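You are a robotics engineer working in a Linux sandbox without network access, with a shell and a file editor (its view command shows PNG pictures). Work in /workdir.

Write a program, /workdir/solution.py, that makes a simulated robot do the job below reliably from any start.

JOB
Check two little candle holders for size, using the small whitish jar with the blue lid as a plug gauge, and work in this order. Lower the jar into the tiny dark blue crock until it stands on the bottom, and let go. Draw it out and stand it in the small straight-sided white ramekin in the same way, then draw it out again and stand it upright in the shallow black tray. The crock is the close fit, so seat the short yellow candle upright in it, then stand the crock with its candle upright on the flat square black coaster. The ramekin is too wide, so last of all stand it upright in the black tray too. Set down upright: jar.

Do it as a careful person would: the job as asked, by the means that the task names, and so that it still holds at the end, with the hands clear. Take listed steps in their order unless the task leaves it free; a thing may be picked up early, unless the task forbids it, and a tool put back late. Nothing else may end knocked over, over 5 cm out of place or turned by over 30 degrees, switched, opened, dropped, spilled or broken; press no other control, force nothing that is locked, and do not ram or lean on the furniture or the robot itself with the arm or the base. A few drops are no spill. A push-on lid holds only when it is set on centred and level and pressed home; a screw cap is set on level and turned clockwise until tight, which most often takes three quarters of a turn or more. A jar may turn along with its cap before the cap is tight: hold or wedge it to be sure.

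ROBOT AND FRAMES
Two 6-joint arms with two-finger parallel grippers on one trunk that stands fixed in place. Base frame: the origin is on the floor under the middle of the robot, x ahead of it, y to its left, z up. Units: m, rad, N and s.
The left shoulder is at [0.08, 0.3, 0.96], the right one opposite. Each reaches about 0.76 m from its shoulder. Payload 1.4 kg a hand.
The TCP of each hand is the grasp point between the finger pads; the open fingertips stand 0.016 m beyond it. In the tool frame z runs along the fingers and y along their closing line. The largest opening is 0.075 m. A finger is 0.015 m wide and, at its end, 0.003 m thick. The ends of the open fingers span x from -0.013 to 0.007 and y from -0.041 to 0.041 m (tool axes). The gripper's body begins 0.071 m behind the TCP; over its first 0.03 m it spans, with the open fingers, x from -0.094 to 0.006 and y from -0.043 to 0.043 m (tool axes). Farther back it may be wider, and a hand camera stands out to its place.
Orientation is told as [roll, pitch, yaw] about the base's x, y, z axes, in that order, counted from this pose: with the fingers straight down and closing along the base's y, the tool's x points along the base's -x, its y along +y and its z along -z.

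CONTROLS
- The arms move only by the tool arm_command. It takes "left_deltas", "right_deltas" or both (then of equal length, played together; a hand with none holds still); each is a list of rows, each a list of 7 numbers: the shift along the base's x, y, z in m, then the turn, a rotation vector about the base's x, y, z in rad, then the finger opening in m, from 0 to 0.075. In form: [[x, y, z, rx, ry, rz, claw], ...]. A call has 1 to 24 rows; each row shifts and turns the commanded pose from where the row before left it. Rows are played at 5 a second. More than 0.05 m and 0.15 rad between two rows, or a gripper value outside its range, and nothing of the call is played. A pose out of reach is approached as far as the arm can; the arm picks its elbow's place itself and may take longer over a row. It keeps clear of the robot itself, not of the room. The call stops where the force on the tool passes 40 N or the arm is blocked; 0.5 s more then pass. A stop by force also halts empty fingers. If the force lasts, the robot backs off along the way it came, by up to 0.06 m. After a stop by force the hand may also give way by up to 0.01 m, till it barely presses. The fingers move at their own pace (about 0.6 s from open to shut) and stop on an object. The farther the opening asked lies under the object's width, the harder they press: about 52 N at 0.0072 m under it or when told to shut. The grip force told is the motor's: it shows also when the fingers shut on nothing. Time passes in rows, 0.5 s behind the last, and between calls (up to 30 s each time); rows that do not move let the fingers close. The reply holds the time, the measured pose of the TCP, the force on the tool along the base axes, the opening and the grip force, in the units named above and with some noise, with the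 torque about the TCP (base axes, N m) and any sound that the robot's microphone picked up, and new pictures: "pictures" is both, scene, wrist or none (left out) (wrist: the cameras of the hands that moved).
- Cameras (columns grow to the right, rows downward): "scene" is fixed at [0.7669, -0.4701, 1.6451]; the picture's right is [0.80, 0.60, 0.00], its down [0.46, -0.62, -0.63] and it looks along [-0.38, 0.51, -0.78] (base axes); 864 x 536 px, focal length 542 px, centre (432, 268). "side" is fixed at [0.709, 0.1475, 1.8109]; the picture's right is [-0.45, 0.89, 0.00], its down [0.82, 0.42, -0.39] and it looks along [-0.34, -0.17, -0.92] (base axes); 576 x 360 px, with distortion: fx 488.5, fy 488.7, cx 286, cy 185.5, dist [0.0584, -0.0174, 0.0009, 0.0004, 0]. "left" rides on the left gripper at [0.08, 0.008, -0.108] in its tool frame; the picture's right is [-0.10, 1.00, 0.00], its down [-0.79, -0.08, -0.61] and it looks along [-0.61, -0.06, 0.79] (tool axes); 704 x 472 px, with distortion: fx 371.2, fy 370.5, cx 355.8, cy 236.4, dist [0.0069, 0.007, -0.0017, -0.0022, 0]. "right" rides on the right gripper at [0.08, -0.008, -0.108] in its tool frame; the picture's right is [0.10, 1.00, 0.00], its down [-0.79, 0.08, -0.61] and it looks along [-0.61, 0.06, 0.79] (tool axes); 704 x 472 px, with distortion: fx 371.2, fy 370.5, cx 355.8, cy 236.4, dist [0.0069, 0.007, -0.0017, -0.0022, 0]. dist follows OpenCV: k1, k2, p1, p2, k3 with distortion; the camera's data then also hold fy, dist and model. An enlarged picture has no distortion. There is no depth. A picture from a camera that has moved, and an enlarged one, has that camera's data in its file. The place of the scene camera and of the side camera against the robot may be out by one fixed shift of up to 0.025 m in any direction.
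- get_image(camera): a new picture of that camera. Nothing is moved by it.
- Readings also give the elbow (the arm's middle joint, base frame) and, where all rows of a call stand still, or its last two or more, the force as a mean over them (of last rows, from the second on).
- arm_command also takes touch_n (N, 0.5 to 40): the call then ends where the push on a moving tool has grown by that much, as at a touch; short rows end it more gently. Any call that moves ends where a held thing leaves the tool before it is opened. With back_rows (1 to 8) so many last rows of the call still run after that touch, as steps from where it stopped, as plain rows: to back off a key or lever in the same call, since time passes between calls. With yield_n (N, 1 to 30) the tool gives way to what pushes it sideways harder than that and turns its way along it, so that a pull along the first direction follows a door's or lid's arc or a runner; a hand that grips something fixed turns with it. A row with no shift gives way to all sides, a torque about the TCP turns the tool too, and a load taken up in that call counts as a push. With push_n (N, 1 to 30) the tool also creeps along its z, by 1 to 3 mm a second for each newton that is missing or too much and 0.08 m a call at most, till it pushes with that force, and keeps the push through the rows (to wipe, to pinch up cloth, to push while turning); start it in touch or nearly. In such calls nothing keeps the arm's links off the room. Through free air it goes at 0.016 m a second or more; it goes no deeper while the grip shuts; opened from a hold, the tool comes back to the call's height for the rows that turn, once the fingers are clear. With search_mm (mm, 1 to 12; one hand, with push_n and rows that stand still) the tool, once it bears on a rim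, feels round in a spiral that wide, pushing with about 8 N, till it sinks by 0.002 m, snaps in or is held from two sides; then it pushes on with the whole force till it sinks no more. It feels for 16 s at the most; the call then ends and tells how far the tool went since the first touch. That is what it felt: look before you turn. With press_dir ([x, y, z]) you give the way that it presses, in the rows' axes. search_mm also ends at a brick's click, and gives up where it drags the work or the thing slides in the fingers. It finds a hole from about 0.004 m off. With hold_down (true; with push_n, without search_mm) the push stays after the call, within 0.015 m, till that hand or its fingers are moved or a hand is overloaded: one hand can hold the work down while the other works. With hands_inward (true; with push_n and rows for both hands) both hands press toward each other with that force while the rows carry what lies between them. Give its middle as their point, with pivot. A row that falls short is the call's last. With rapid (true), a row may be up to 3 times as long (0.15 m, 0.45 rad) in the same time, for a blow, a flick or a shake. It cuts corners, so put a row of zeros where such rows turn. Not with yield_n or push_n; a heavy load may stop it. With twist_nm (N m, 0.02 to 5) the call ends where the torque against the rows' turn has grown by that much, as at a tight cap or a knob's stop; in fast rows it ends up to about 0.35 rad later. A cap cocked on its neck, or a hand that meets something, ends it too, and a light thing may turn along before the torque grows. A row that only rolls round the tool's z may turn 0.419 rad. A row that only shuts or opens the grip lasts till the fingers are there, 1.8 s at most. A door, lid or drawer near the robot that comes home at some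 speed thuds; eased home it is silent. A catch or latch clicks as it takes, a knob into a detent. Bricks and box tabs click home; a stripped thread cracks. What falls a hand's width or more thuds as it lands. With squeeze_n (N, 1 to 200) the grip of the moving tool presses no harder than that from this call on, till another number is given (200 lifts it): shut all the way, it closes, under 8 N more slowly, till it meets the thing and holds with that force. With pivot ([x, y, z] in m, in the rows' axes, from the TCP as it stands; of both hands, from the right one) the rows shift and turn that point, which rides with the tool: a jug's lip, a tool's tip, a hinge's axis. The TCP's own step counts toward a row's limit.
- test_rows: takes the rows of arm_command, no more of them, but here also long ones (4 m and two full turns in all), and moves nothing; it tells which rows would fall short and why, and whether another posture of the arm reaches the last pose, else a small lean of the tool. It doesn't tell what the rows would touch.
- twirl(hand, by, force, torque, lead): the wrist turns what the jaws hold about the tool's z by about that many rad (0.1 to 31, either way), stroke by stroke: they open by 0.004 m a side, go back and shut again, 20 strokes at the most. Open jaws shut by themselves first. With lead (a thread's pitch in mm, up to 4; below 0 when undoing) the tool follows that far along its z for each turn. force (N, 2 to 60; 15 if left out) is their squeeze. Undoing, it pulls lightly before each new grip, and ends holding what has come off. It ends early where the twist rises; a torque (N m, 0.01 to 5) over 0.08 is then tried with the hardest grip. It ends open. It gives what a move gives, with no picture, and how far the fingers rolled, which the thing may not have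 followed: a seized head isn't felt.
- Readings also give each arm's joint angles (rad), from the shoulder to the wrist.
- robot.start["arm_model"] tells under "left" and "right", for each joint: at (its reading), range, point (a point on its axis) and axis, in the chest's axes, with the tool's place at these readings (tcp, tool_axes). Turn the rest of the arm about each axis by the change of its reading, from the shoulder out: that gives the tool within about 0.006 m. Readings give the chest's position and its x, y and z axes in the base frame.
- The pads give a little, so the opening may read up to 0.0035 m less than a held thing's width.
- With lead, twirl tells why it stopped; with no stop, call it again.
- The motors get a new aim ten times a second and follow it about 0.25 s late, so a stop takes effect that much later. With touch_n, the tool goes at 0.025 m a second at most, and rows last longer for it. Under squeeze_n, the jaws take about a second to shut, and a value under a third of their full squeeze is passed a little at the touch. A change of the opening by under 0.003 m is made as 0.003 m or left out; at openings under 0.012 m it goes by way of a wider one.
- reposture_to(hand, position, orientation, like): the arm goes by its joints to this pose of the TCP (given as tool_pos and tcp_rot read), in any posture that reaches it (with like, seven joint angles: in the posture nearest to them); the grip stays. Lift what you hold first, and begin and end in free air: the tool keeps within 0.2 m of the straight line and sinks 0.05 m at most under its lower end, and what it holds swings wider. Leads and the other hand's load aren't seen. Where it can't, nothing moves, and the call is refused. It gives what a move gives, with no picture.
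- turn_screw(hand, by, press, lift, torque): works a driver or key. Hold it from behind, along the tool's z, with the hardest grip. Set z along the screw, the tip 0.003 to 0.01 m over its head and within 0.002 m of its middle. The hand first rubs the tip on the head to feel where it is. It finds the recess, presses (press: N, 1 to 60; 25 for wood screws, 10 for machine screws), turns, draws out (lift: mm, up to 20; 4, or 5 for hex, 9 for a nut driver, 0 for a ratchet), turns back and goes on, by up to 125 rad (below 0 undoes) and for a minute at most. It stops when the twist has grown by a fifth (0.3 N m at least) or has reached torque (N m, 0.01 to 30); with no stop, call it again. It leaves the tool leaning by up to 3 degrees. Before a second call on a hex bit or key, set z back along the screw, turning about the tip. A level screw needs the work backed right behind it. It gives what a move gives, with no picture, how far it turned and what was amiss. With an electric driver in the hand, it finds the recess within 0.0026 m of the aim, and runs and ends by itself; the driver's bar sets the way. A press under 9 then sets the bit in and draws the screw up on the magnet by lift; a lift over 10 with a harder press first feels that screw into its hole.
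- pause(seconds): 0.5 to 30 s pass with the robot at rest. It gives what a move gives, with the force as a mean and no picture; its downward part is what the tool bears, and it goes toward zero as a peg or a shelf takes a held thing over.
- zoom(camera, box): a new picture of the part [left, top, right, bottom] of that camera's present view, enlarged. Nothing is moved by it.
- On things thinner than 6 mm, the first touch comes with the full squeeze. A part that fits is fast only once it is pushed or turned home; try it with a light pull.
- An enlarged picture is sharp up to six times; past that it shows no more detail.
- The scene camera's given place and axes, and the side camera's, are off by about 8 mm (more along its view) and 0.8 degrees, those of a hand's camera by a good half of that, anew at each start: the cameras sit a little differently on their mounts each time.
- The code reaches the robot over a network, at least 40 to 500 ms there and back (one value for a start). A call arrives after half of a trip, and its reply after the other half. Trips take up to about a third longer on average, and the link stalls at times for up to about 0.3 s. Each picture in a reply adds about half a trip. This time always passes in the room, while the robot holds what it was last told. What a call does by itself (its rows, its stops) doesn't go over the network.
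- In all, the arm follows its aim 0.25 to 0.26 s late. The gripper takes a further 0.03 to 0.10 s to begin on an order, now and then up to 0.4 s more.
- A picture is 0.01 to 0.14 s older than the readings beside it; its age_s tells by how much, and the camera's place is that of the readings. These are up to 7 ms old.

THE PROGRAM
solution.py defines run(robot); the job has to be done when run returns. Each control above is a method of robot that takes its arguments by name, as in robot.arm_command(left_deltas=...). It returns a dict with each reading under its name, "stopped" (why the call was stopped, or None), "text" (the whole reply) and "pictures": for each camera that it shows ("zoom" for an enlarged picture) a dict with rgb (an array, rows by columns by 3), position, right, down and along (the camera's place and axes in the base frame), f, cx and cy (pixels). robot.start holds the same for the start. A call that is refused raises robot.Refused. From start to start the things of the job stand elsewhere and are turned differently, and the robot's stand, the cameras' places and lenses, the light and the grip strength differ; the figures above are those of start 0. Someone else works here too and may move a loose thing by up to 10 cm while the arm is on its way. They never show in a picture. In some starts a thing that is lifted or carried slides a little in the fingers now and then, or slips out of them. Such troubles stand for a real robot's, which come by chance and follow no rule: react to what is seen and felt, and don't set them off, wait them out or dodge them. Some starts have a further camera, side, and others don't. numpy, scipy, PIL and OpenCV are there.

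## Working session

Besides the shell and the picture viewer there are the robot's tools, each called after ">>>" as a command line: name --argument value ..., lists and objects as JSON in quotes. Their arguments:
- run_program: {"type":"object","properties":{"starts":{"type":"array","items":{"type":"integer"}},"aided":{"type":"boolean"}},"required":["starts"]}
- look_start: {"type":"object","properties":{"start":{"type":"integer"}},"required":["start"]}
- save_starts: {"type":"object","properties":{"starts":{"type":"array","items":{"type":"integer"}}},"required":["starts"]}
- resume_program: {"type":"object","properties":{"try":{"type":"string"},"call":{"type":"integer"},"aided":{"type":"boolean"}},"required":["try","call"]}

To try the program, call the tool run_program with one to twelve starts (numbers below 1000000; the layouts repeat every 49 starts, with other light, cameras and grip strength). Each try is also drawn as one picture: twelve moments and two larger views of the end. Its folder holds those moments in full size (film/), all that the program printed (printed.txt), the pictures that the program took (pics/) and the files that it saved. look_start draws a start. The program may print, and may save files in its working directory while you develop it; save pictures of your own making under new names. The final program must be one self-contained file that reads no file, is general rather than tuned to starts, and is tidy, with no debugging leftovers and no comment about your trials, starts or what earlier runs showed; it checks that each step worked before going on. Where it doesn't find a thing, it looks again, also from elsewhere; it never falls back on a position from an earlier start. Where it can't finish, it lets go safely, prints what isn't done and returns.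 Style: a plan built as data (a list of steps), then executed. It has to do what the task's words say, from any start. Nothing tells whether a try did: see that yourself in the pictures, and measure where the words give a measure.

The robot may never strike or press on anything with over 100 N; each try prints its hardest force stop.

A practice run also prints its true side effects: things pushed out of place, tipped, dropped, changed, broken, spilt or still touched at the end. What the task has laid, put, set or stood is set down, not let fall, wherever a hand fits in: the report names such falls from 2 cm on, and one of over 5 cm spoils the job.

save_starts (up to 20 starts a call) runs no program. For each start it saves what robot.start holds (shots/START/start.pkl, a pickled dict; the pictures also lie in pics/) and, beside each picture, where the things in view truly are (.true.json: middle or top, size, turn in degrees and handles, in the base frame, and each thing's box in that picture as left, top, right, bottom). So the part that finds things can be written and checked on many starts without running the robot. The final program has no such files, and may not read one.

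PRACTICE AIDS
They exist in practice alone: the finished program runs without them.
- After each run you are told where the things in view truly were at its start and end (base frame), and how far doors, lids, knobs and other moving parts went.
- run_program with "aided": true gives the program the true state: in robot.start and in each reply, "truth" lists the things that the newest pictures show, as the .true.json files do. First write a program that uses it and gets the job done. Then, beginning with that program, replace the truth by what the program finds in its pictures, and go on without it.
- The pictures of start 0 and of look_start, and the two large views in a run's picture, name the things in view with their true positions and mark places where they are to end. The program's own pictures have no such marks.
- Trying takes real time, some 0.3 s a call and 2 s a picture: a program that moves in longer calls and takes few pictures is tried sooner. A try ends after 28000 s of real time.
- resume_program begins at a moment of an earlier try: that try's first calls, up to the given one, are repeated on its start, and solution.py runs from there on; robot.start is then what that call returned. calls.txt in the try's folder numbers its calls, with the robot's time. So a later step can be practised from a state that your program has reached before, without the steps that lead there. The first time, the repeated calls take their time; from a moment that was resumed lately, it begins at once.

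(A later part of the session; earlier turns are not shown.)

View /workdir/runs/026_start34/film.png

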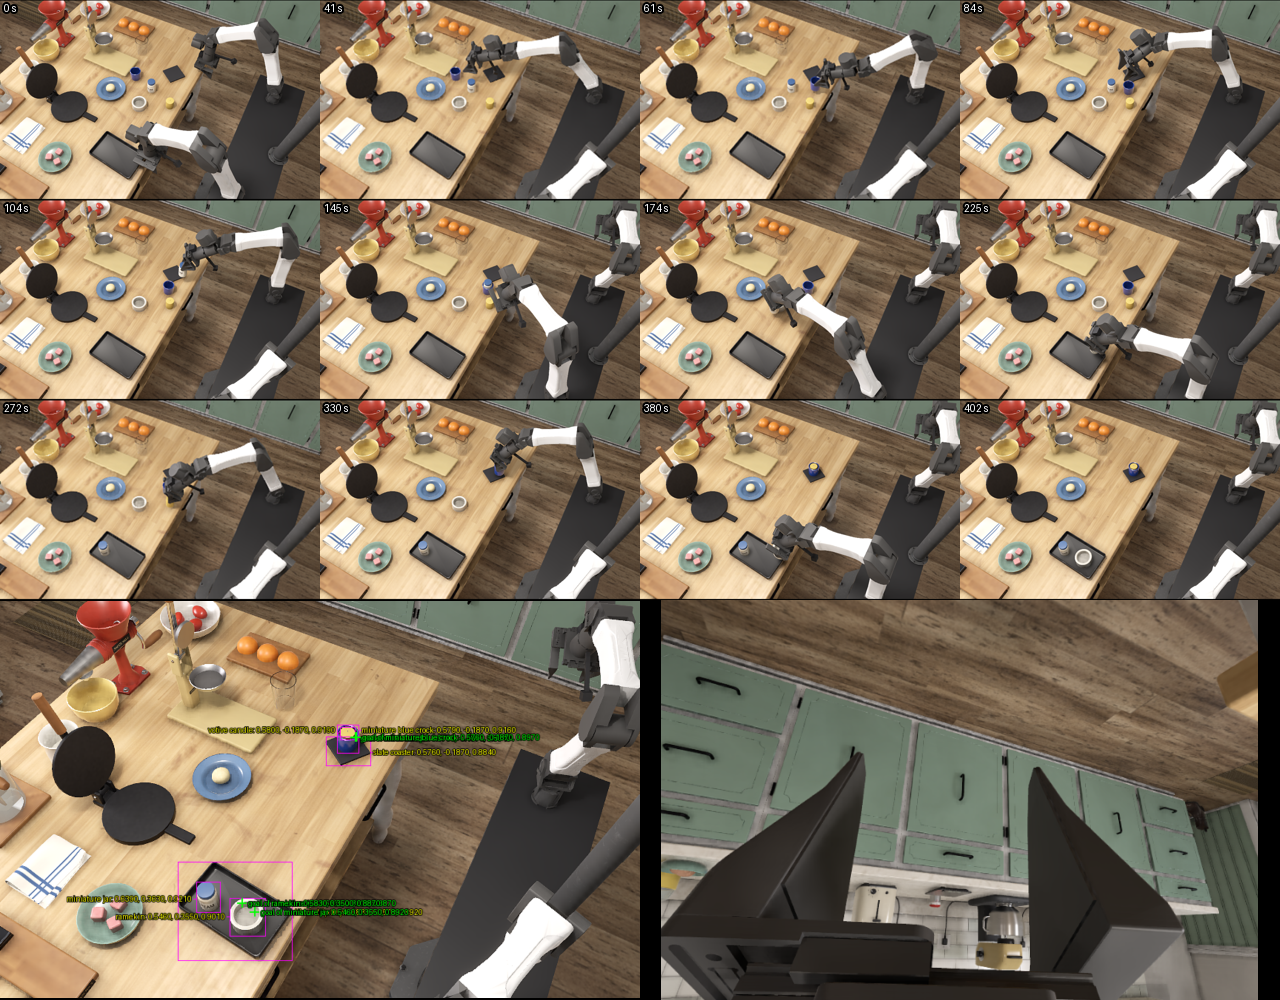

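>>> run_program --starts '[19,23,29,30,31,33,36,37,38,39]' --aided true

```text
start 19: the program ran to its end; ended at 508 s after 316 calls; force stops 0; side effects: none; picture: runs/027_start19/film.png
truly, at the start (base frame, m): miniature jar middle [0.58, 0.073, 0.917], turned -130.0 degrees; blue pot top [0.738, -0.064, 0.886], turned 81.0 degrees; ramekin top [0.66, 0.12, 0.888], turned 90.0 degrees; black drip tray middle [0.598, 0.334, 0.892], turned 62.0 degrees; votive candle middle [0.561, -0.015, 0.905], turned -137.0 degrees; miniature blue crock middle [0.738, -0.064, 0.908], turned 81.0 degrees; slate coaster middle [0.522, -0.261, 0.884], turned 123.0 degrees; ramekin middle [0.66, 0.12, 0.897], turned 90.0 degrees; canning table middle drawer middle [0.656, 0.45, 0.743], slid to 0.0 (shut 0.0, open 0.36); canning table right drawer middle [0.656, -0.143, 0.743], slid to 0.0 (shut 0.0, open 0.36); juice glass middle [0.81, -0.25, 0.925], turned -90.0 degrees; half-frozen pork cube middle [0.787, 0.503, 0.898], turned 150.0 degrees; half-frozen pork cube middle [0.81, 0.464, 0.898], turned -90.0 degrees
truly, at the end (base frame, m): miniature jar middle [0.614, 0.381, 0.921], turned -94.0 degrees; blue pot top [0.526, -0.261, 0.894], turned 68.0 degrees; ramekin top [0.596, 0.288, 0.892], turned 110.0 degrees; black drip tray middle [0.598, 0.334, 0.892], turned 62.0 degrees; votive candle middle [0.524, -0.261, 0.919], turned -167.0 degrees; miniature blue crock middle [0.526, -0.261, 0.916], turned 68.0 degrees; slate coaster middle [0.522, -0.261, 0.884], turned 123.0 degrees; ramekin middle [0.596, 0.288, 0.901], turned 110.0 degrees
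truly, parts that move: canning table middle drawer slides from 0 (shut) to 360 (open) mm: 0 at the start, 0 to 0 on the way, 0 at the end; canning table right drawer slides from 0 (shut) to 360 (open) mm: 0 at the start, 0 to 0 on the way, 0 at the end; citrus press lever turns from 0 (shut) to 85 (open) degrees: 0 at the start, 0 to 0 on the way, 0 at the end

start 23: the program ran to its end; ended at 389 s after 260 calls; force stops 0; side effects: none; picture: runs/027_start23/film.png
truly, at the start (base frame, m): miniature jar middle [0.443, 0.148, 0.917], turned -146.0 degrees; blue pot top [0.584, 0.064, 0.886], turned -34.0 degrees; ramekin top [0.537, 0.164, 0.888], turned 148.0 degrees; black drip tray middle [0.557, 0.385, 0.892], turned 60.0 degrees; votive candle middle [0.49, 0.026, 0.905], turned 78.0 degrees; miniature blue crock middle [0.584, 0.064, 0.908], turned -34.0 degrees; slate coaster middle [0.6, -0.091, 0.884], turned -180.0 degrees; ramekin middle [0.537, 0.164, 0.897], turned 148.0 degrees; canning table middle drawer middle [0.606, 0.5, 0.743], slid to 0.0 (shut 0.0, open 0.36); canning table right drawer middle [0.606, -0.093, 0.743], slid to 0.0 (shut 0.0, open 0.36)
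truly, at the end (base frame, m): miniature jar middle [0.536, 0.323, 0.921], turned -150.0 degrees; blue pot top [0.606, -0.09, 0.894], turned -56.0 degrees; ramekin top [0.573, 0.431, 0.892], turned 158.0 degrees; black drip tray middle [0.557, 0.385, 0.892], turned 60.0 degrees; votive candle middle [0.607, -0.091, 0.919], turned 66.0 degrees; miniature blue crock middle [0.606, -0.09, 0.916], turned -56.0 degrees; slate coaster middle [0.6, -0.091, 0.884], turned -180.0 degrees; ramekin middle [0.573, 0.431, 0.901], turned 158.0 degrees
truly, parts that move: canning table middle drawer slides from 0 (shut) to 360 (open) mm: 0 at the start, 0 to 0 on the way, 0 at the end; canning table right drawer slides from 0 (shut) to 360 (open) mm: 0 at the start, 0 to 0 on the way, 0 at the end; citrus press lever turns from 0 (shut) to 85 (open) degrees: 0 at the start, 0 to 0 on the way, 0 at the end
Setback: the jar has been moved.

start 29: the program ran to its end; ended at 452 s after 326 calls; force stops 0; side effects: none; picture: runs/027_start29/film.png
truly, at the start (base frame, m): miniature jar middle [0.576, 0.178, 0.917], turned -64.0 degrees; blue pot top [0.655, 0.039, 0.886], turned -52.0 degrees; ramekin top [0.671, 0.174, 0.888], turned -50.0 degrees; black drip tray middle [0.573, 0.453, 0.892], turned 69.0 degrees; votive candle middle [0.499, -0.118, 0.905], turned 176.0 degrees; miniature blue crock middle [0.655, 0.039, 0.908], turned -52.0 degrees; slate coaster middle [0.631, -0.141, 0.884], turned 129.0 degrees; ramekin middle [0.671, 0.174, 0.897], turned -50.0 degrees; canning table middle drawer middle [0.656, 0.5, 0.743], slid to 0.0 (shut 0.0, open 0.36); canning table right drawer middle [0.656, -0.093, 0.743], slid to 0.0 (shut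 0.0, open 0.36); juice glass middle [0.81, -0.2, 0.925], turned -90.0 degrees
truly, at the end (base frame, m): miniature jar middle [0.597, 0.501, 0.921], turned -34.0 degrees; blue pot top [0.634, -0.14, 0.894], turned -61.0 degrees; ramekin top [0.574, 0.408, 0.892], turned -32.0 degrees; black drip tray middle [0.573, 0.453, 0.892], turned 69.0 degrees; votive candle middle [0.635, -0.139, 0.919], turned -173.0 degrees; miniature blue crock middle [0.634, -0.14, 0.916], turned -61.0 degrees; slate coaster middle [0.631, -0.141, 0.884], turned 129.0 degrees; ramekin middle [0.574, 0.408, 0.901], turned -32.0 degrees
truly, parts that move: canning table middle drawer slides from 0 (shut) to 360 (open) mm: 0 at the start, 0 to 0 on the way, 0 at the end; canning table right drawer slides from 0 (shut) to 360 (open) mm: 0 at the start, 0 to 0 on the way, 0 at the end; citrus press lever turns from 0 (shut) to 85 (open) degrees: 0 at the start, 0 to 0 on the way, 0 at the end; tortilla press lever turns from 0 (shut) to 100 (open) degrees: -0 at the start, -0 to -0 on the way, -0 at the end
Setback: the crock is not where it should be.

start 30: the program ran to its end; ended at 327 s after 119 calls; force stops 0; side effects: miniature jar was dropped, not set down; miniature jar was let fall 7 cm into its place; picture: runs/027_start30/film.png
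truly, at the start (base frame, m): miniature jar middle [0.444, -0.08, 0.917], turned -29.0 degrees; blue pot top [0.605, -0.096, 0.886], turned 51.0 degrees; ramekin top [0.528, 0.08, 0.888], turned 34.0 degrees; black drip tray middle [0.496, 0.325, 0.892], turned -60.0 degrees; votive candle middle [0.455, -0.205, 0.905], turned 18.0 degrees; miniature blue crock middle [0.605, -0.096, 0.908], turned 51.0 degrees; slate coaster middle [0.66, -0.301, 0.884], turned 0.0 degrees; ramekin middle [0.528, 0.08, 0.897], turned 34.0 degrees; canning table right drawer middle [0.606, -0.193, 0.743], slid to 0.0 (shut 0.0, open 0.36); canning table middle drawer middle [0.606, 0.4, 0.743], slid to 0.0 (shut 0.0, open 0.36)
truly, at the end (base frame, m): miniature jar middle [0.542, 0.021, 0.915], turned -14.0 degrees; blue pot top [0.605, -0.096, 0.886], turned 51.0 degrees; ramekin top [0.526, 0.088, 0.888], turned 32.0 degrees; black drip tray middle [0.496, 0.325, 0.892], turned -60.0 degrees; votive candle middle [0.455, -0.205, 0.905], turned 18.0 degrees; miniature blue crock middle [0.605, -0.096, 0.908], turned 51.0 degrees; slate coaster middle [0.66, -0.301, 0.884], turned 0.0 degrees; ramekin middle [0.526, 0.088, 0.897], turned 32.0 degrees
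truly, parts that move: canning table right drawer slides from 0 (shut) to 360 (open) mm: 0 at the start, 0 to 0 on the way, 0 at the end; canning table middle drawer slides from 0 (shut) to 360 (open) mm: 0 at the start, 0 to 0 on the way, 0 at the end; citrus press lever turns from 0 (shut) to 85 (open) degrees: 0 at the start, 0 to 0 on the way, 0 at the end
Setback: the jar has slipped out of the fingers.
Setback: the jar is not where it should be.
Setback: the jar is not where it should be.
Setback: no hand can move the jar.
Setback: the jar is not where it should be.
Setback: no hand can move the jar.
Setback: no hand can move the jar.
Setback: no hand can move the jar.
Setback: no hand can move the jar.
Not done: standing the jar in or on the ramekin.
Not done: standing the jar in or on the tray.
Not done: standing the candle in or on the crock.
Not done: standing the crock in or on the coaster.
Not done: standing the ramekin in or on the tray.

start 31: the program ran to its end; ended at 1850 s after 787 calls; force stops 0; side effects: black tray tipped; black tray on the floor; black tray was pushed out of place; black tray was dropped, not set down; picture: runs/027_start31/film.png
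truly, at the start (base frame, m): miniature jar middle [0.45, 0.026, 0.917], turned -50.0 degrees; blue pot top [0.6, 0.087, 0.886], turned 150.0 degrees; ramekin top [0.652, 0.245, 0.888], turned 153.0 degrees; black drip tray middle [0.459, 0.331, 0.892], turned 83.0 degrees; votive candle middle [0.422, -0.139, 0.905], turned 109.0 degrees; miniature blue crock middle [0.6, 0.087, 0.908], turned 150.0 degrees; slate coaster middle [0.658, -0.095, 0.884], turned -38.0 degrees; ramekin middle [0.652, 0.245, 0.897], turned 153.0 degrees; canning table middle drawer middle [0.606, 0.45, 0.743], slid to 0.0 (shut 0.0, open 0.36); canning table right drawer middle [0.606, -0.143, 0.743], slid to 0.0 (shut 0.0, open 0.36)
truly, at the end (base frame, m): miniature jar middle [0.445, 0.084, 0.917], turned 126.0 degrees; blue pot top [0.605, 0.086, 0.886], turned 153.0 degrees; ramekin top [0.663, 0.243, 0.888], turned 148.0 degrees; black drip tray middle [0.212, 0.124, 0.04], turned 120.0 degrees; votive candle middle [0.422, -0.139, 0.905], turned 109.0 degrees; miniature blue crock middle [0.605, 0.086, 0.908], turned 153.0 degrees; slate coaster middle [0.658, -0.095, 0.884], turned -38.0 degrees; ramekin middle [0.663, 0.243, 0.897], turned 148.0 degrees
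truly, parts that move: canning table middle drawer slides from 0 (shut) to 360 (open) mm: 0 at the start, 0 to 0 on the way, 0 at the end; canning table right drawer slides from 0 (shut) to 360 (open) mm: 0 at the start, 0 to 0 on the way, 0 at the end; tortilla press lever turns from 0 (shut) to 100 (open) degrees: -0 at the start, -0 to -0 on the way, -0 at the end; citrus press lever turns from 0 (shut) to 85 (open) degrees: 0 at the start, 0 to 0 on the way, 0 at the end
Setback: the jar has slipped out of the fingers.
Setback: the left hand was held up.
Setback: the jar has slipped out of the fingers.
Setback: the tray is not where it should be.
Setback: the jar has been moved.
Setback: the jar has slipped out of the fingers.
Setback: the tray is not where it should be.
Setback: the tray has been moved.
Setback: the tray is not where it should be.
Setback: the tray is not where it should be.
Setback: the tray is not where it should be.
Setback: no hand can move the jar.
Setback: the tray is not where it should be.
Setback: the tray is not where it should be.
Setback: the tray is not where it should be.
Not done: standing the jar in or on the tray.
Not done: standing the candle in or on the crock.
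Not done: standing the crock in or on the coaster.
Not done: standing the ramekin in or on the tray.

start 33: the program ran to its end; ended at 358 s after 252 calls; force stops 0; side effects: none; picture: runs/027_start33/film.png
truly, at the start (base frame, m): miniature jar middle [0.398, 0.179, 0.917], turned 64.0 degrees; blue pot top [0.627, -0.074, 0.886], turned -30.0 degrees; ramekin top [0.531, 0.086, 0.888], turned 83.0 degrees; black drip tray middle [0.463, 0.396, 0.892], turned 0.0 degrees; votive candle middle [0.478, -0.035, 0.905], turned 23.0 degrees; miniature blue crock middle [0.627, -0.074, 0.908], turned -30.0 degrees; slate coaster middle [0.588, -0.211, 0.884], turned -82.0 degrees; ramekin middle [0.531, 0.086, 0.897], turned 83.0 degrees; canning table middle drawer middle [0.556, 0.45, 0.743], slid to 0.0 (shut 0.0, open 0.36); canning table right drawer middle [0.556, -0.143, 0.743], slid to 0.0 (shut 0.0, open 0.36); juice glass middle [0.71, -0.25, 0.925], turned -90.0 degrees; half-frozen pork cube middle [0.687, 0.503, 0.898], turned 150.0 degrees; half-frozen pork cube middle [0.71, 0.464, 0.898], turned -90.0 degrees; pork dish middle [0.71, 0.49, 0.895], turned -90.0 degrees
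truly, at the end (base frame, m): miniature jar middle [0.532, 0.387, 0.921], turned 85.0 degrees; blue pot top [0.595, -0.21, 0.894], turned -41.0 degrees; ramekin top [0.426, 0.4, 0.892], turned 123.0 degrees; black drip tray middle [0.463, 0.396, 0.892], turned 0.0 degrees; votive candle middle [0.594, -0.211, 0.919], turned 5.0 degrees; miniature blue crock middle [0.595, -0.21, 0.916], turned -41.0 degrees; slate coaster middle [0.588, -0.211, 0.884], turned -82.0 degrees; ramekin middle [0.426, 0.4, 0.901], turned 123.0 degrees
truly, parts that move: canning table middle drawer slides from 0 (shut) to 360 (open) mm: 0 at the start, 0 to 0 on the way, 0 at the end; canning table right drawer slides from 0 (shut) to 360 (open) mm: 0 at the start, 0 to 0 on the way, 0 at the end; citrus press lever turns from 0 (shut) to 85 (open) degrees: 0 at the start, 0 to 0 on the way, 0 at the end; tortilla press lever turns from 0 (shut) to 100 (open) degrees: -0 at the start, -0 to -0 on the way, -0 at the end

start 36: the program ran to its end; ended at 457 s after 256 calls; force stops 0; side effects: none; picture: runs/027_start36/film.png
truly, at the start (base frame, m): miniature jar middle [0.461, -0.001, 0.917], turned 175.0 degrees; blue pot top [0.591, -0.073, 0.886], turned -84.0 degrees; ramekin top [0.619, 0.107, 0.888], turned 172.0 degrees; black drip tray middle [0.519, 0.366, 0.892], turned -111.0 degrees; votive candle middle [0.456, -0.132, 0.905], turned 46.0 degrees; miniature blue crock middle [0.591, -0.073, 0.908], turned -84.0 degrees; slate coaster middle [0.611, -0.277, 0.884], turned -159.0 degrees; ramekin middle [0.619, 0.107, 0.897], turned 172.0 degrees; canning table middle drawer middle [0.606, 0.45, 0.743], slid to 0.0 (shut 0.0, open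 0.36); canning table right drawer middle [0.606, -0.143, 0.743], slid to 0.0 (shut 0.0, open 0.36)
truly, at the end (base frame, m): miniature jar middle [0.554, 0.406, 0.921], turned -135.0 degrees; blue pot top [0.617, -0.277, 0.894], turned -105.0 degrees; ramekin top [0.515, 0.32, 0.892], turned -168.0 degrees; black drip tray middle [0.519, 0.366, 0.892], turned -111.0 degrees; votive candle middle [0.617, -0.277, 0.919], turned 26.0 degrees; miniature blue crock middle [0.617, -0.277, 0.916], turned -105.0 degrees; slate coaster middle [0.611, -0.277, 0.884], turned -159.0 degrees; ramekin middle [0.515, 0.32, 0.901], turned -168.0 degrees
truly, parts that move: canning table middle drawer slides from 0 (shut) to 360 (open) mm: 0 at the start, 0 to 0 on the way, 0 at the end; canning table right drawer slides from 0 (shut) to 360 (open) mm: 0 at the start, 0 to 0 on the way, 0 at the end; citrus press lever turns from 0 (shut) to 85 (open) degrees: 0 at the start, 0 to 0 on the way, 0 at the end; tortilla press lever turns from 0 (shut) to 100 (open) degrees: -0 at the start, -0 to -0 on the way, -0 at the end

start 37: the program ran to its end; ended at 443 s after 293 calls; force stops 0; side effects: none; picture: runs/027_start37/film.png
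truly, at the start (base frame, m): miniature jar middle [0.455, -0.014, 0.917], turned 68.0 degrees; blue pot top [0.583, -0.031, 0.886], turned 99.0 degrees; ramekin top [0.545, 0.115, 0.888], turned 79.0 degrees; black drip tray middle [0.474, 0.277, 0.892], turned 18.0 degrees; votive candle middle [0.37, -0.103, 0.905], turned 129.0 degrees; miniature blue crock middle [0.583, -0.031, 0.908], turned 99.0 degrees; slate coaster middle [0.562, -0.227, 0.884], turned 79.0 degrees; ramekin middle [0.545, 0.115, 0.897], turned 79.0 degrees; canning table middle drawer middle [0.556, 0.45, 0.743], slid to 0.0 (shut 0.0, open 0.36); canning table right drawer middle [0.556, -0.143, 0.743], slid to 0.0 (shut 0.0, open 0.36); juice glass middle [0.71, -0.25, 0.925], turned -90.0 degrees; half-frozen pork cube middle [0.687, 0.503, 0.898], turned 150.0 degrees; half-frozen pork cube middle [0.71, 0.464, 0.898], turned -90.0 degrees; pork dish middle [0.71, 0.49, 0.895], turned -90.0 degrees
truly, at the end (base frame, m): miniature jar middle [0.549, 0.297, 0.921], turned 74.0 degrees; blue pot top [0.567, -0.226, 0.894], turned 80.0 degrees; ramekin top [0.434, 0.263, 0.892], turned 89.0 degrees; black drip tray middle [0.474, 0.277, 0.892], turned 18.0 degrees; votive candle middle [0.568, -0.227, 0.919], turned 109.0 degrees; miniature blue crock middle [0.567, -0.226, 0.916], turned 80.0 degrees; slate coaster middle [0.562, -0.227, 0.884], turned 79.0 degrees; ramekin middle [0.434, 0.263, 0.901], turned 89.0 degrees
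truly, parts that move: canning table middle drawer slides from 0 (shut) to 360 (open) mm: 0 at the start, 0 to 0 on the way, 0 at the end; canning table right drawer slides from 0 (shut) to 360 (open) mm: 0 at the start, 0 to 0 on the way, 0 at the end; citrus press lever turns from 0 (shut) to 85 (open) degrees: 0 at the start, 0 to 0 on the way, 0 at the end; tortilla press lever turns from 0 (shut) to 100 (open) degrees: -0 at the start, -0 to -0 on the way, -0 at the end
Setback: the jar has been moved.

start 38: the program ran to its end; ended at 430 s after 280 calls; force stops 0; side effects: none; picture: runs/027_start38/film.png
truly, at the start (base frame, m): miniature jar middle [0.544, 0.056, 0.917], turned 25.0 degrees; blue pot top [0.721, -0.145, 0.886], turned 146.0 degrees; ramekin top [0.63, 0.042, 0.888], turned -103.0 degrees; black drip tray middle [0.548, 0.202, 0.892], turned 156.0 degrees; votive candle middle [0.518, -0.144, 0.905], turned 46.0 degrees; miniature blue crock middle [0.721, -0.145, 0.908], turned 146.0 degrees; slate coaster middle [0.562, -0.249, 0.884], turned 96.0 degrees; ramekin middle [0.63, 0.042, 0.897], turned -103.0 degrees; canning table middle drawer middle [0.656, 0.4, 0.743], slid to 0.0 (shut 0.0, open 0.36); canning table right drawer middle [0.656, -0.193, 0.743], slid to 0.0 (shut 0.0, open 0.36); juice glass middle [0.81, -0.3, 0.925], turned -90.0 degrees; half-frozen pork cube middle [0.787, 0.453, 0.898], turned 150.0 degrees; half-frozen pork cube middle [0.81, 0.414, 0.898], turned -90.0 degrees; pork dish middle [0.81, 0.44, 0.895], turned -90.0 degrees
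truly, at the end (base frame, m): miniature jar middle [0.6, 0.194, 0.921], turned 34.0 degrees; blue pot top [0.565, -0.25, 0.894], turned 146.0 degrees; ramekin top [0.516, 0.218, 0.892], turned -93.0 degrees; black drip tray middle [0.548, 0.202, 0.892], turned 156.0 degrees; votive candle middle [0.564, -0.25, 0.919], turned 38.0 degrees; miniature blue crock middle [0.565, -0.25, 0.916], turned 146.0 degrees; slate coaster middle [0.562, -0.249, 0.884], turned 96.0 degrees; ramekin middle [0.516, 0.218, 0.901], turned -93.0 degrees
truly, parts that move: canning table middle drawer slides from 0 (shut) to 360 (open) mm: 0 at the start, 0 to 0 on the way, 0 at the end; canning table right drawer slides from 0 (shut) to 360 (open) mm: 0 at the start, 0 to 0 on the way, 0 at the end; citrus press lever turns from 0 (shut) to 85 (open) degrees: 0 at the start, 0 to 0 on the way, 0 at the end

start 39: the program ran to its end; ended at 476 s after 262 calls; force stops 0; side effects: none; picture: runs/027_start39/film.png
truly, at the start (base frame, m): miniature jar middle [0.542, -0.032, 0.917], turned 178.0 degrees; blue pot top [0.63, -0.121, 0.886], turned 117.0 degrees; ramekin top [0.571, 0.095, 0.888], turned -30.0 degrees; black drip tray middle [0.485, 0.378, 0.892], turned 134.0 degrees; votive candle middle [0.419, -0.067, 0.905], turned -167.0 degrees; miniature blue crock middle [0.63, -0.121, 0.908], turned 117.0 degrees; slate coaster middle [0.453, -0.224, 0.884], turned -91.0 degrees; ramekin middle [0.571, 0.095, 0.897], turned -30.0 degrees; canning table middle drawer middle [0.556, 0.45, 0.743], slid to 0.0 (shut 0.0, open 0.36); canning table right drawer middle [0.556, -0.143, 0.743], slid to 0.0 (shut 0.0, open 0.36); juice glass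 middle [0.71, -0.25, 0.925], turned -90.0 degrees; half-frozen pork cube middle [0.687, 0.503, 0.898], turned 150.0 degrees; half-frozen pork cube middle [0.71, 0.464, 0.898], turned -90.0 degrees; pork dish middle [0.71, 0.49, 0.895], turned -90.0 degrees
truly, at the end (base frame, m): miniature jar middle [0.527, 0.351, 0.921], turned -151.0 degrees; blue pot top [0.461, -0.223, 0.894], turned 106.0 degrees; ramekin top [0.469, 0.421, 0.892], turned 10.0 degrees; black drip tray middle [0.485, 0.378, 0.892], turned 134.0 degrees; votive candle middle [0.461, -0.223, 0.919], turned 164.0 degrees; miniature blue crock middle [0.461, -0.223, 0.916], turned 106.0 degrees; slate coaster middle [0.453, -0.224, 0.884], turned -91.0 degrees; ramekin middle [0.469, 0.421, 0.901], turned 10.0 degrees
truly, parts that move: canning table middle drawer slides from 0 (shut) to 360 (open) mm: 0 at the start, 0 to 0 on the way, 0 at the end; canning table right drawer slides from 0 (shut) to 360 (open) mm: 0 at the start, 0 to 0 on the way, 0 at the end; citrus press lever turns from 0 (shut) to 85 (open) degrees: 0 at the start, 0 to 0 on the way, 0 at the end; tortilla press lever turns from 0 (shut) to 100 (open) degrees: -0 at the start, -0 to -0 on the way, -0 at the end
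```

```bash
cd /workdir/runs/027_start31 && grep -v '^  c' dbg.txt | cut -c1-210 | head -90
```

```text
W1 c0 unseen [] moved [] maperr ram[-0 28] cro[-2 25] can[-9 18] jar[-8 24] tra[-8 33] coa[-0 19]
W2 c3 unseen [] moved [] maperr ram[-0 28] cro[-2 25] can[-9 18] jar[-8 24] tra[-8 33] coa[-0 19]
MOVE left jar > crock [0 0 0] tilt 50 effort 0.7 
W3 c7 unseen [] moved [] maperr ram[10 12] cro[9 12] can[8 11] jar[8 12] tra[7 13] coa[10 11]
L1 c8 l None: ram 0.94/0.7 cro 0.88/0.5 can 0.94/1.0 jar 0.90/1.0 tra 0.77/0.2 coa 1.00/0.9 | jump[3.7 9.3 5.7][-0.9 -2.3 -0.1] 2.2s 
MOVE left jar > crock [0 0 0] tilt 50 effort 0.7 
W4 c10 unseen [] moved [] maperr ram[9 13] cro[10 13] can[8 11] jar[9 12] tra[7 12] coa[9 11]
L2 c11 l jar: cro 0.84/1.0 can 0.89/1.0 jar 0.85/1.0 coa 0.41/0.3 | jump[-1.2 -0.4 -1.2][0.1 -0.1 0.0] 0.3s 
L3 c14 l jar: cro 0.87/1.0 can 0.79/1.0 jar 0.90/1.0 coa 1.00/0.2 | jump[-1.2 -1.3 0.1][0.1 -0.0 -0.1] 0.4s 
L4 c17 l jar: cro 0.79/1.0 can 0.81/1.0 jar 0.82/1.0 coa 0.98/0.1 | jump[-0.5 -0.0 0.3][0.1 -0.1 0.1] 0.3s 
W5 c29 unseen [] moved [] maperr ram[9 13] cro[12 12] can[9 12] tra[7 12] coa[9 12]
L5 c30 l crock: jar 0.96/0.8 cro 0.93/0.5 coa 1.00/0.9 | jump[2.2 0.5 0.3][-0.2 0.1 0.0] slip[0.4 0.5 -0.3] lean2.1 rel[-5.5 63.3 100.7] true[-5 63 101] 0.4s 
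L6 c33 l crock: jar 0.96/0.8 cro 0.95/0.5 coa 0.98/1.0 | jump[0.3 1.7 0.6][0.1 -0.0 0.2] slip[-0.1 0.0 0.3] lean0.5 rel[-2.2 32.3 81.1] true[-2 32 81] 0.3s 
L7 c36 l crock: jar 0.90/0.8 cro 0.93/0.4 coa 0.98/1.0 | jump[0.1 0.0 0.2][-0.0 -0.1 0.1] slip[0.0 -0.1 -0.2] lean0.3 rel[0.3 -0.2 70.4] true[0 0 71] 0.3s 
L8 c39 l crock: jar 0.90/0.6 cro 0.94/0.5 coa 0.98/1.0 | jump[-0.0 -0.1 0.5][0.1 -0.1 0.1] slip[-0.1 0.2 0.7] lean1.0 rel[0.2 -0.7 52.9] true[0 0 54] 0.4s 
L9 c53 l jar: ram 0.96/0.3 cro 0.94/0.7 coa 1.00/1.0 jar 0.85/0.7 | jump[-1.1 0.7 1.0][0.1 -0.3 -0.1] z5.4 lean0.6 0.4s 
MOVE left jar > ramekin [0 0 0] tilt 50 effort 0.7 
W6 c55 unseen [] moved [] maperr ram[7 12] cro[7 13] can[9 12] tra[7 12] coa[10 11] jar[11 11]
L10 c56 l jar: ram 0.91/0.4 cro 0.93/0.7 coa 1.00/1.0 jar 0.83/0.7 | jump[-0.7 -1.7 1.5][0.1 -0.2 0.1] 0.3s 
L11 c59 l jar: ram 0.83/0.3 cro 0.92/0.8 coa 0.97/1.0 jar 0.87/0.6 | jump[0.1 0.3 0.1][0.0 -0.1 0.0] 0.4s 
L12 c62 l jar: cro 0.90/0.7 coa 0.97/1.0 jar 0.84/0.6 | jump[-0.1 -0.0 0.1][0.0 -0.1 -0.0] 0.3s 
  TEXT time_s: 110.8 | left_tool_pos: [0.5838, 0.1217, 1.0372] | left_tcp_rot: [-0.014, -0.866, -0.311] | left_ft_force: [6.9, -2.7, 3.1] | left_moment: [0.06, 0.04, 0.08] | left_opening: 0.0 | left_grip_force:
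SETBACK c70 the jar has slipped out of the fingers
W7 c75 unseen ['jar'] moved ['ramekin[9 -2]'] maperr ram[9 12] cro[8 12] can[9 12] tra[8 12] coa[10 12] jar[-8 -150] jar axis[0.00 0.00 1.00] truetilt 90
W8 c78 unseen ['jar'] moved [] maperr ram[9 12] cro[8 12] can[9 12] tra[8 12] coa[10 12] jar[-8 -150] jar axis[0.00 0.00 1.00] truetilt 90
W9 c81 unseen ['jar'] moved [] maperr ram[9 12] cro[8 12] can[9 12] tra[8 12] coa[10 12] jar[-8 -150] jar axis[0.00 0.00 1.00] truetilt 90
W10 c86 unseen [] moved ['jar[1 201]'] maperr ram[9 12] cro[8 12] can[9 12] tra[8 12] coa[10 12] jar[-8 13] jar axis[-0.04 -1.00 -0.03] truetilt 90
MOVE left jar > None [475 125 880] tilt -80 effort 22.5 LYING
ZOOM c89 jar [-0.08 -1.00 -0.01] > [-0.08 -1.00 0.00]
W11 c89 unseen [] moved ['jar[19 -1]'] maperr ram[9 12] cro[8 12] can[9 12] tra[8 12] coa[10 12] jar[10 12] jar axis[-0.08 -1.00 0.00] truetilt 90
L13 c90 l jar: ram 0.88/1.0 tra 0.62/0.6 jar 0.84/1.0 | jump[3.6 0.4 2.0][-0.6 -0.6 0.3] z21.1 lean90.0 0.3s 
L14 c95 l jar: ram 0.84/0.8 tra 0.26/0.2 jar 0.75/1.0 | jump[-2.3 0.4 -1.3][0.1 0.1 -0.2] z21.5 lean89.4 0.3s 
  TEXT time_s: 198.2 | left_tool_pos: [0.5849, 0.258, 0.9195] | left_tcp_rot: [-0.134, -0.18, 1.517] | left_ft_force: [-4.8, 0.1, -0.5] | left_moment: [-0.02, -0.08, 0.03] | left_opening: 0.075 | left_grip_forc
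  TEXT time_s: 199.2 | left_tool_pos: [0.5877, 0.261, 0.915] | left_tcp_rot: [-0.136, -0.176, 1.518] | left_ft_force: [-6.7, -1.0, 0.3] | left_moment: [0.01, -0.07, 0.01] | left_opening: 0.075 | left_grip_force
SETBACK c97 the left hand was held up
  TEXT time_s: 201.7 | left_tool_pos: [0.5828, 0.2593, 0.9124] | left_tcp_rot: [-0.113, -0.176, 1.512] | left_ft_force: [7.3, -0.5, -1.4] | left_moment: [0.04, 0.04, -0.04] | left_opening: 0.075 | left_grip_for
ZOOM c103 jar [-0.39 -0.92 -0.00] > [-0.38 -0.92 0.00]
W12 c103 unseen [] moved ['tray[-47 21]', 'jar[-85 31]'] maperr ram[7 13] cro[8 12] can[9 12] tra[7 14] coa[10 12] jar[11 9] jar axis[-0.38 -0.92 0.00] truetilt 90
MOVE left jar > None [525 300 880] tilt 50 effort 11.2 
W13 c106 unseen [] moved ['tray[-29 57]'] maperr ram[7 13] cro[8 12] can[9 12] tra[-22 71] coa[10 12] jar[11 9] jar axis[-0.38 -0.92 0.00] truetilt 90
L15 c107 l jar: ram 0.18/0.3 tra 0.03/0.6 jar 0.94/1.0 | jump[2.8 -0.7 2.7][0.0 -0.3 -0.3] z23.2 lean90.1 0.3s 
L16 c110 l jar: tra 0.04/0.5 jar 0.85/1.0 | jump[-1.7 -0.4 -0.2][0.0 0.2 -0.1] z22.9 lean89.6 0.2s 
L17 c116 l jar: tra 0.08/0.5 jar 0.81/1.0 | jump[-1.6 0.0 0.3][-0.1 0.1 -0.0] z21.9 lean89.8 0.2s 
L18 c127 l jar: tra 0.17/0.5 jar 0.91/1.0 | jump[0.9 -1.6 0.2][-0.1 0.1 -0.1] z20.0 lean88.9 0.2s 
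L19 c138 l jar: tra 0.05/0.3 jar 0.88/0.9 | jump[6.8 -1.7 0.6][-0.0 -0.2 -0.3] z18.4 lean89.1 0.2s 
  TEXT time_s: 295.2 | left_tool_pos: [0.4958, 0.2454, 0.9566] | left_tcp_rot: [0.004, 0.516, -2.065] | left_ft_force: [-5.9, 2.8, -2.5] | left_moment: [0.04, -0.05, -0.06] | left_opening: 0.0042 | left_grip_fo
SETBACK c156 the jar has slipped out of the fingers
W14 c161 unseen ['jar', 'tray'] moved [] maperr ram[7 13] cro[8 12] can[9 12] tra[180 300] coa[10 12] jar[12 -38] jar axis[-0.44 -0.87 0.23] truetilt 90
W15 c164 unseen ['jar', 'tray'] moved [] maperr ram[7 13] cro[8 12] can[9 12] tra[180 300] coa[10 12] jar[12 -38] jar axis[-0.44 -0.87 0.23] truetilt 90
W16 c167 unseen ['jar', 'tray'] moved [] maperr ram[7 13] cro[8 12] can[9 12] tra[180 300] coa[10 12] jar[12 -38] jar axis[-0.44 -0.87 0.23] truetilt 90
W17 c172 unseen ['tray'] moved ['jar[-34 39]'] maperr ram[7 13] cro[8 12] can[9 12] tra[179 297] coa[10 12] jar[-18 -1] jar axis[-0.35 -0.94 0.03] truetilt 90
W18 c174 unseen ['tray'] moved [] maperr ram[7 13] cro[8 12] can[9 12] tra[179 297] coa[10 12] jar[-18 -1] jar axis[-0.35 -0.94 0.03] truetilt 90
W19 c176 unseen ['tray'] moved [] maperr ram[7 13] cro[8 12] can[9 12] tra[179 297] coa[10 12] jar[-18 -1] jar axis[-0.35 -0.94 0.03] truetilt 90
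W20 c180 unseen ['tray'] moved [] maperr ram[7 13] cro[8 12] can[9 12] tra[179 297] coa[10 12] jar[-18 -1] jar axis[-0.35 -0.94 0.03] truetilt 90
W21 c182 unseen ['tray'] moved [] maperr ram[7 13] cro[8 12] can[9 12] tra[179 297] coa[10 12] jar[-18 -1] jar axis[-0.35 -0.94 0.03] truetilt 90
W22 c184 unseen ['tray'] moved [] maperr ram[7 13] cro[8 12] can[9 12] tra[179 297] coa[10 12] jar[-18 -1] jar axis[-0.35 -0.94 0.03] truetilt 90
SETBACK c186 the tray is not where it should be
W23 c187 unseen ['jar', 'tray'] moved [] maperr ram[7 13] cro[8 12] can[9 12] tra[179 297] coa[10 12] jar[-18 -1] jar axis[-0.35 -0.94 0.03] truetilt 90 tray axis[0.00 0.00 1.00] truetilt 151
W24 c190 unseen ['jar', 'tray'] moved [] maperr ram[7 13] cro[8 12] can[9 12] tra[179 297] coa[10 12] jar[-18 -1] jar axis[-0.35 -0.94 0.03] truetilt 90 tray axis[0.00 0.00 1.00] truetilt 151
W25 c193 unseen ['jar'] moved ['tray[-240 -778]'] maperr ram[7 13] cro[8 12] can[9 12] tra[-61 -481] coa[10 12] jar[-18 -1] jar axis[-0.35 -0.94 0.03] truetilt 90 tray axis[0.00 0.00 1.00] truetilt 151
W26 c199 unseen [] moved ['jar[0 -0]'] maperr ram[7 13] cro[8 12] can[9 12] tra[-61 -481] coa[10 12] jar[-18 -1] jar axis[-0.36 -0.93 0.03] truetilt 90 tray axis[0.00 0.00 1.00] truetilt 151
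MOVE left jar > None [500 300 880] tilt 60 effort 3.2 
W27 c201 unseen ['tray', 'jar'] moved [] maperr ram[7 13] cro[8 12] can[9 12] tra[-61 -481] coa[10 12] jar[-18 -1] jar axis[-0.36 -0.93 0.03] truetilt 90 tray axis[0.00 0.00 1.00] truetilt 151
L20 c202 l None: ram 0.94/0.9 cro 0.87/1.0 coa 1.00/0.7 jar 0.00/1.0 | jump[1.8 12.9 6.6][0.2 -2.6 0.0] 1.1s 
MOVE left jar > None [500 300 880] tilt 50 effort 2.5 
W28 c204 unseen ['tray', 'jar'] moved [] maperr ram[7 13] cro[9 12] can[9 12] tra[-61 -481] coa[10 11] jar[-18 -1] jar axis[-0.36 -0.93 0.03] truetilt 90 tray axis[0.00 0.00 1.00] truetilt 151
L21 c205 l jar: ram 0.00/0.0 jar 0.91/0.8 | jump[-16.7 -11.0 -3.6][-0.2 -0.2 0.5] z21.9 lean90.1 0.2s 
L22 c211 l jar: jar 0.83/1.0 | jump[-1.8 -0.1 -0.4][-0.1 -0.0 0.0] z21.8 lean89.8 0.2s 
L23 c215 l jar: jar 0.82/1.0 | jump[-2.5 0.3 -0.8][-0.0 0.1 -0.0] z21.1 lean89.9 0.2s 
W29 c223 unseen ['tray'] moved [] maperr ram[7 13] cro[9 12] can[9 12] tra[-61 -481] coa[10 11] tray axis[0.00 0.00 1.00] truetilt 151
L24 c224 l None: jar 0.65/0.8 ram 0.39/0.3 cro 0.47/1.0 coa 0.48/1.0 | jump[-0.1 1.9 0.1][0.9 -0.3 0.1] slip[-0.2 -0.4 0.9] lean4.6 0.3s 
L25 c227 l None: jar 0.80/0.8 ram 0.04/0.1 cro 0.44/1.0 coa 0.99/0.8 | jump[2.2 1.3 0.2][0.1 -0.1 0.7] slip[0.1 0.3 -0.3] lean1.1 0.3s 
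L26 c230 l None: jar 0.78/0.8 ram 0.00/0.0 cro 0.49/1.0 coa 0.85/0.6 | jump[0.2 0.3 0.6][-0.0 -0.1 0.1] slip[1.1 -0.1 -1.5] lean1.1 0.3s 
L27 c238 l jar: ram 0.48/0.3 cro 0.52/1.0 coa 0.99/0.9 jar 0.87/1.0 | jump[0.6 -1.1 -0.0][0.0 -0.1 -0.1] z0.0 lean0.1 0.3s 
ZOOM c241 jar [0.00 0.00 1.00] > [0.00 0.00 1.00]
W30 c241 unseen ['tray'] moved ['jar[11 8]'] maperr ram[8 14] cro[6 12] can[9 12] tra[-61 -481] coa[8 7] jar[8 14] jar axis[0.00 0.00 1.00] truetilt 0 tray axis[0.00 0.00 1.00] truetilt 151
W31 c244 unseen ['tray'] moved [] maperr ram[8 14] cro[6 12] can[9 12] tra[-61 -481] coa[8 7] jar[8 14] jar axis[0.00 0.00 1.00] truetilt 0 tray axis[0.00 0.00 1.00] truetilt 151
W32 c247 unseen ['tray'] moved [] maperr ram[8 14] cro[6 12] can[9 12] tra[-61 -481] coa[8 7] jar[8 14] jar axis[0.00 0.00 1.00] truetilt 0 tray axis[0.00 0.00 1.00] truetilt 151
W33 c251 unseen ['tray'] moved [] maperr ram[8 14] cro[6 12] can[9 12] tra[-62 -481] coa[8 7] jar[8 14] jar axis[0.00 0.00 1.00] truetilt 0 tray axis[0.00 0.00 1.00] truetilt 151
W34 c253 unseen [] moved ['tray[534 -254]'] maperr ram[8 14] cro[6 12] can[9 12] tra[473 -735] coa[8 7] jar[8 14] jar axis[0.00 0.00 1.00] truetilt 0 tray axis[0.00 0.00 1.00] truetilt 151
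MOVE left jar > ramekin [0 0 0] tilt 50 effort 2.4 
ZOOM c256 jar [0.38 -0.92 -0.01] > [0.40 -0.92 0.00]
W35 c256 unseen ['tray'] moved ['jar[-43 109]'] maperr ram[8 14] cro[6 12] can[9 12] tra[473 -735] coa[8 7] jar[8 13] jar axis[0.40 -0.92 0.00] truetilt 90 tray axis[0.00 0.00 1.00] truetilt 151
SETBACK c256 the jar has been moved
ZOOM c259 jar [0.39 -0.92 -0.01] > [0.40 -0.92 0.00]
W36 c259 unseen ['tray'] moved ['jar[0 -0]'] maperr ram[8 14] cro[6 12] can[9 12] tra[473 -735] coa[8 7] jar[8 13] jar axis[0.40 -0.92 0.00] truetilt 90 tray axis[0.00 0.00 1.00] truetilt 151
W37 c263 unseen ['tray'] moved [] maperr ram[8 14] cro[6 12] can[9 12] tra[473 -735] coa[8 7] jar[8 13] jar axis[0.40 -0.92 0.00] truetilt 90 tray axis[0.00 0.00 1.00] truetilt 151
W38 c266 unseen [] moved ['tray[-534 254]'] maperr ram[8 14] cro[6 12] can[9 12] tra[-62 -481] coa[8 7] jar[8 13] jar axis[0.40 -0.92 0.00] truetilt 90 tray axis[0.00 0.00 1.00] truetilt 151
MOVE left jar > None [450 175 880] tilt 90 effort 19.5 LYING
W39 c270 unseen ['tray'] moved [] maperr ram[8 14] cro[6 12] can[9 12] tra[-62 -481] coa[8 7] jar[8 13] jar axis[0.40 -0.92 0.00] truetilt 90 tray axis[0.00 0.00 1.00] truetilt 151
```

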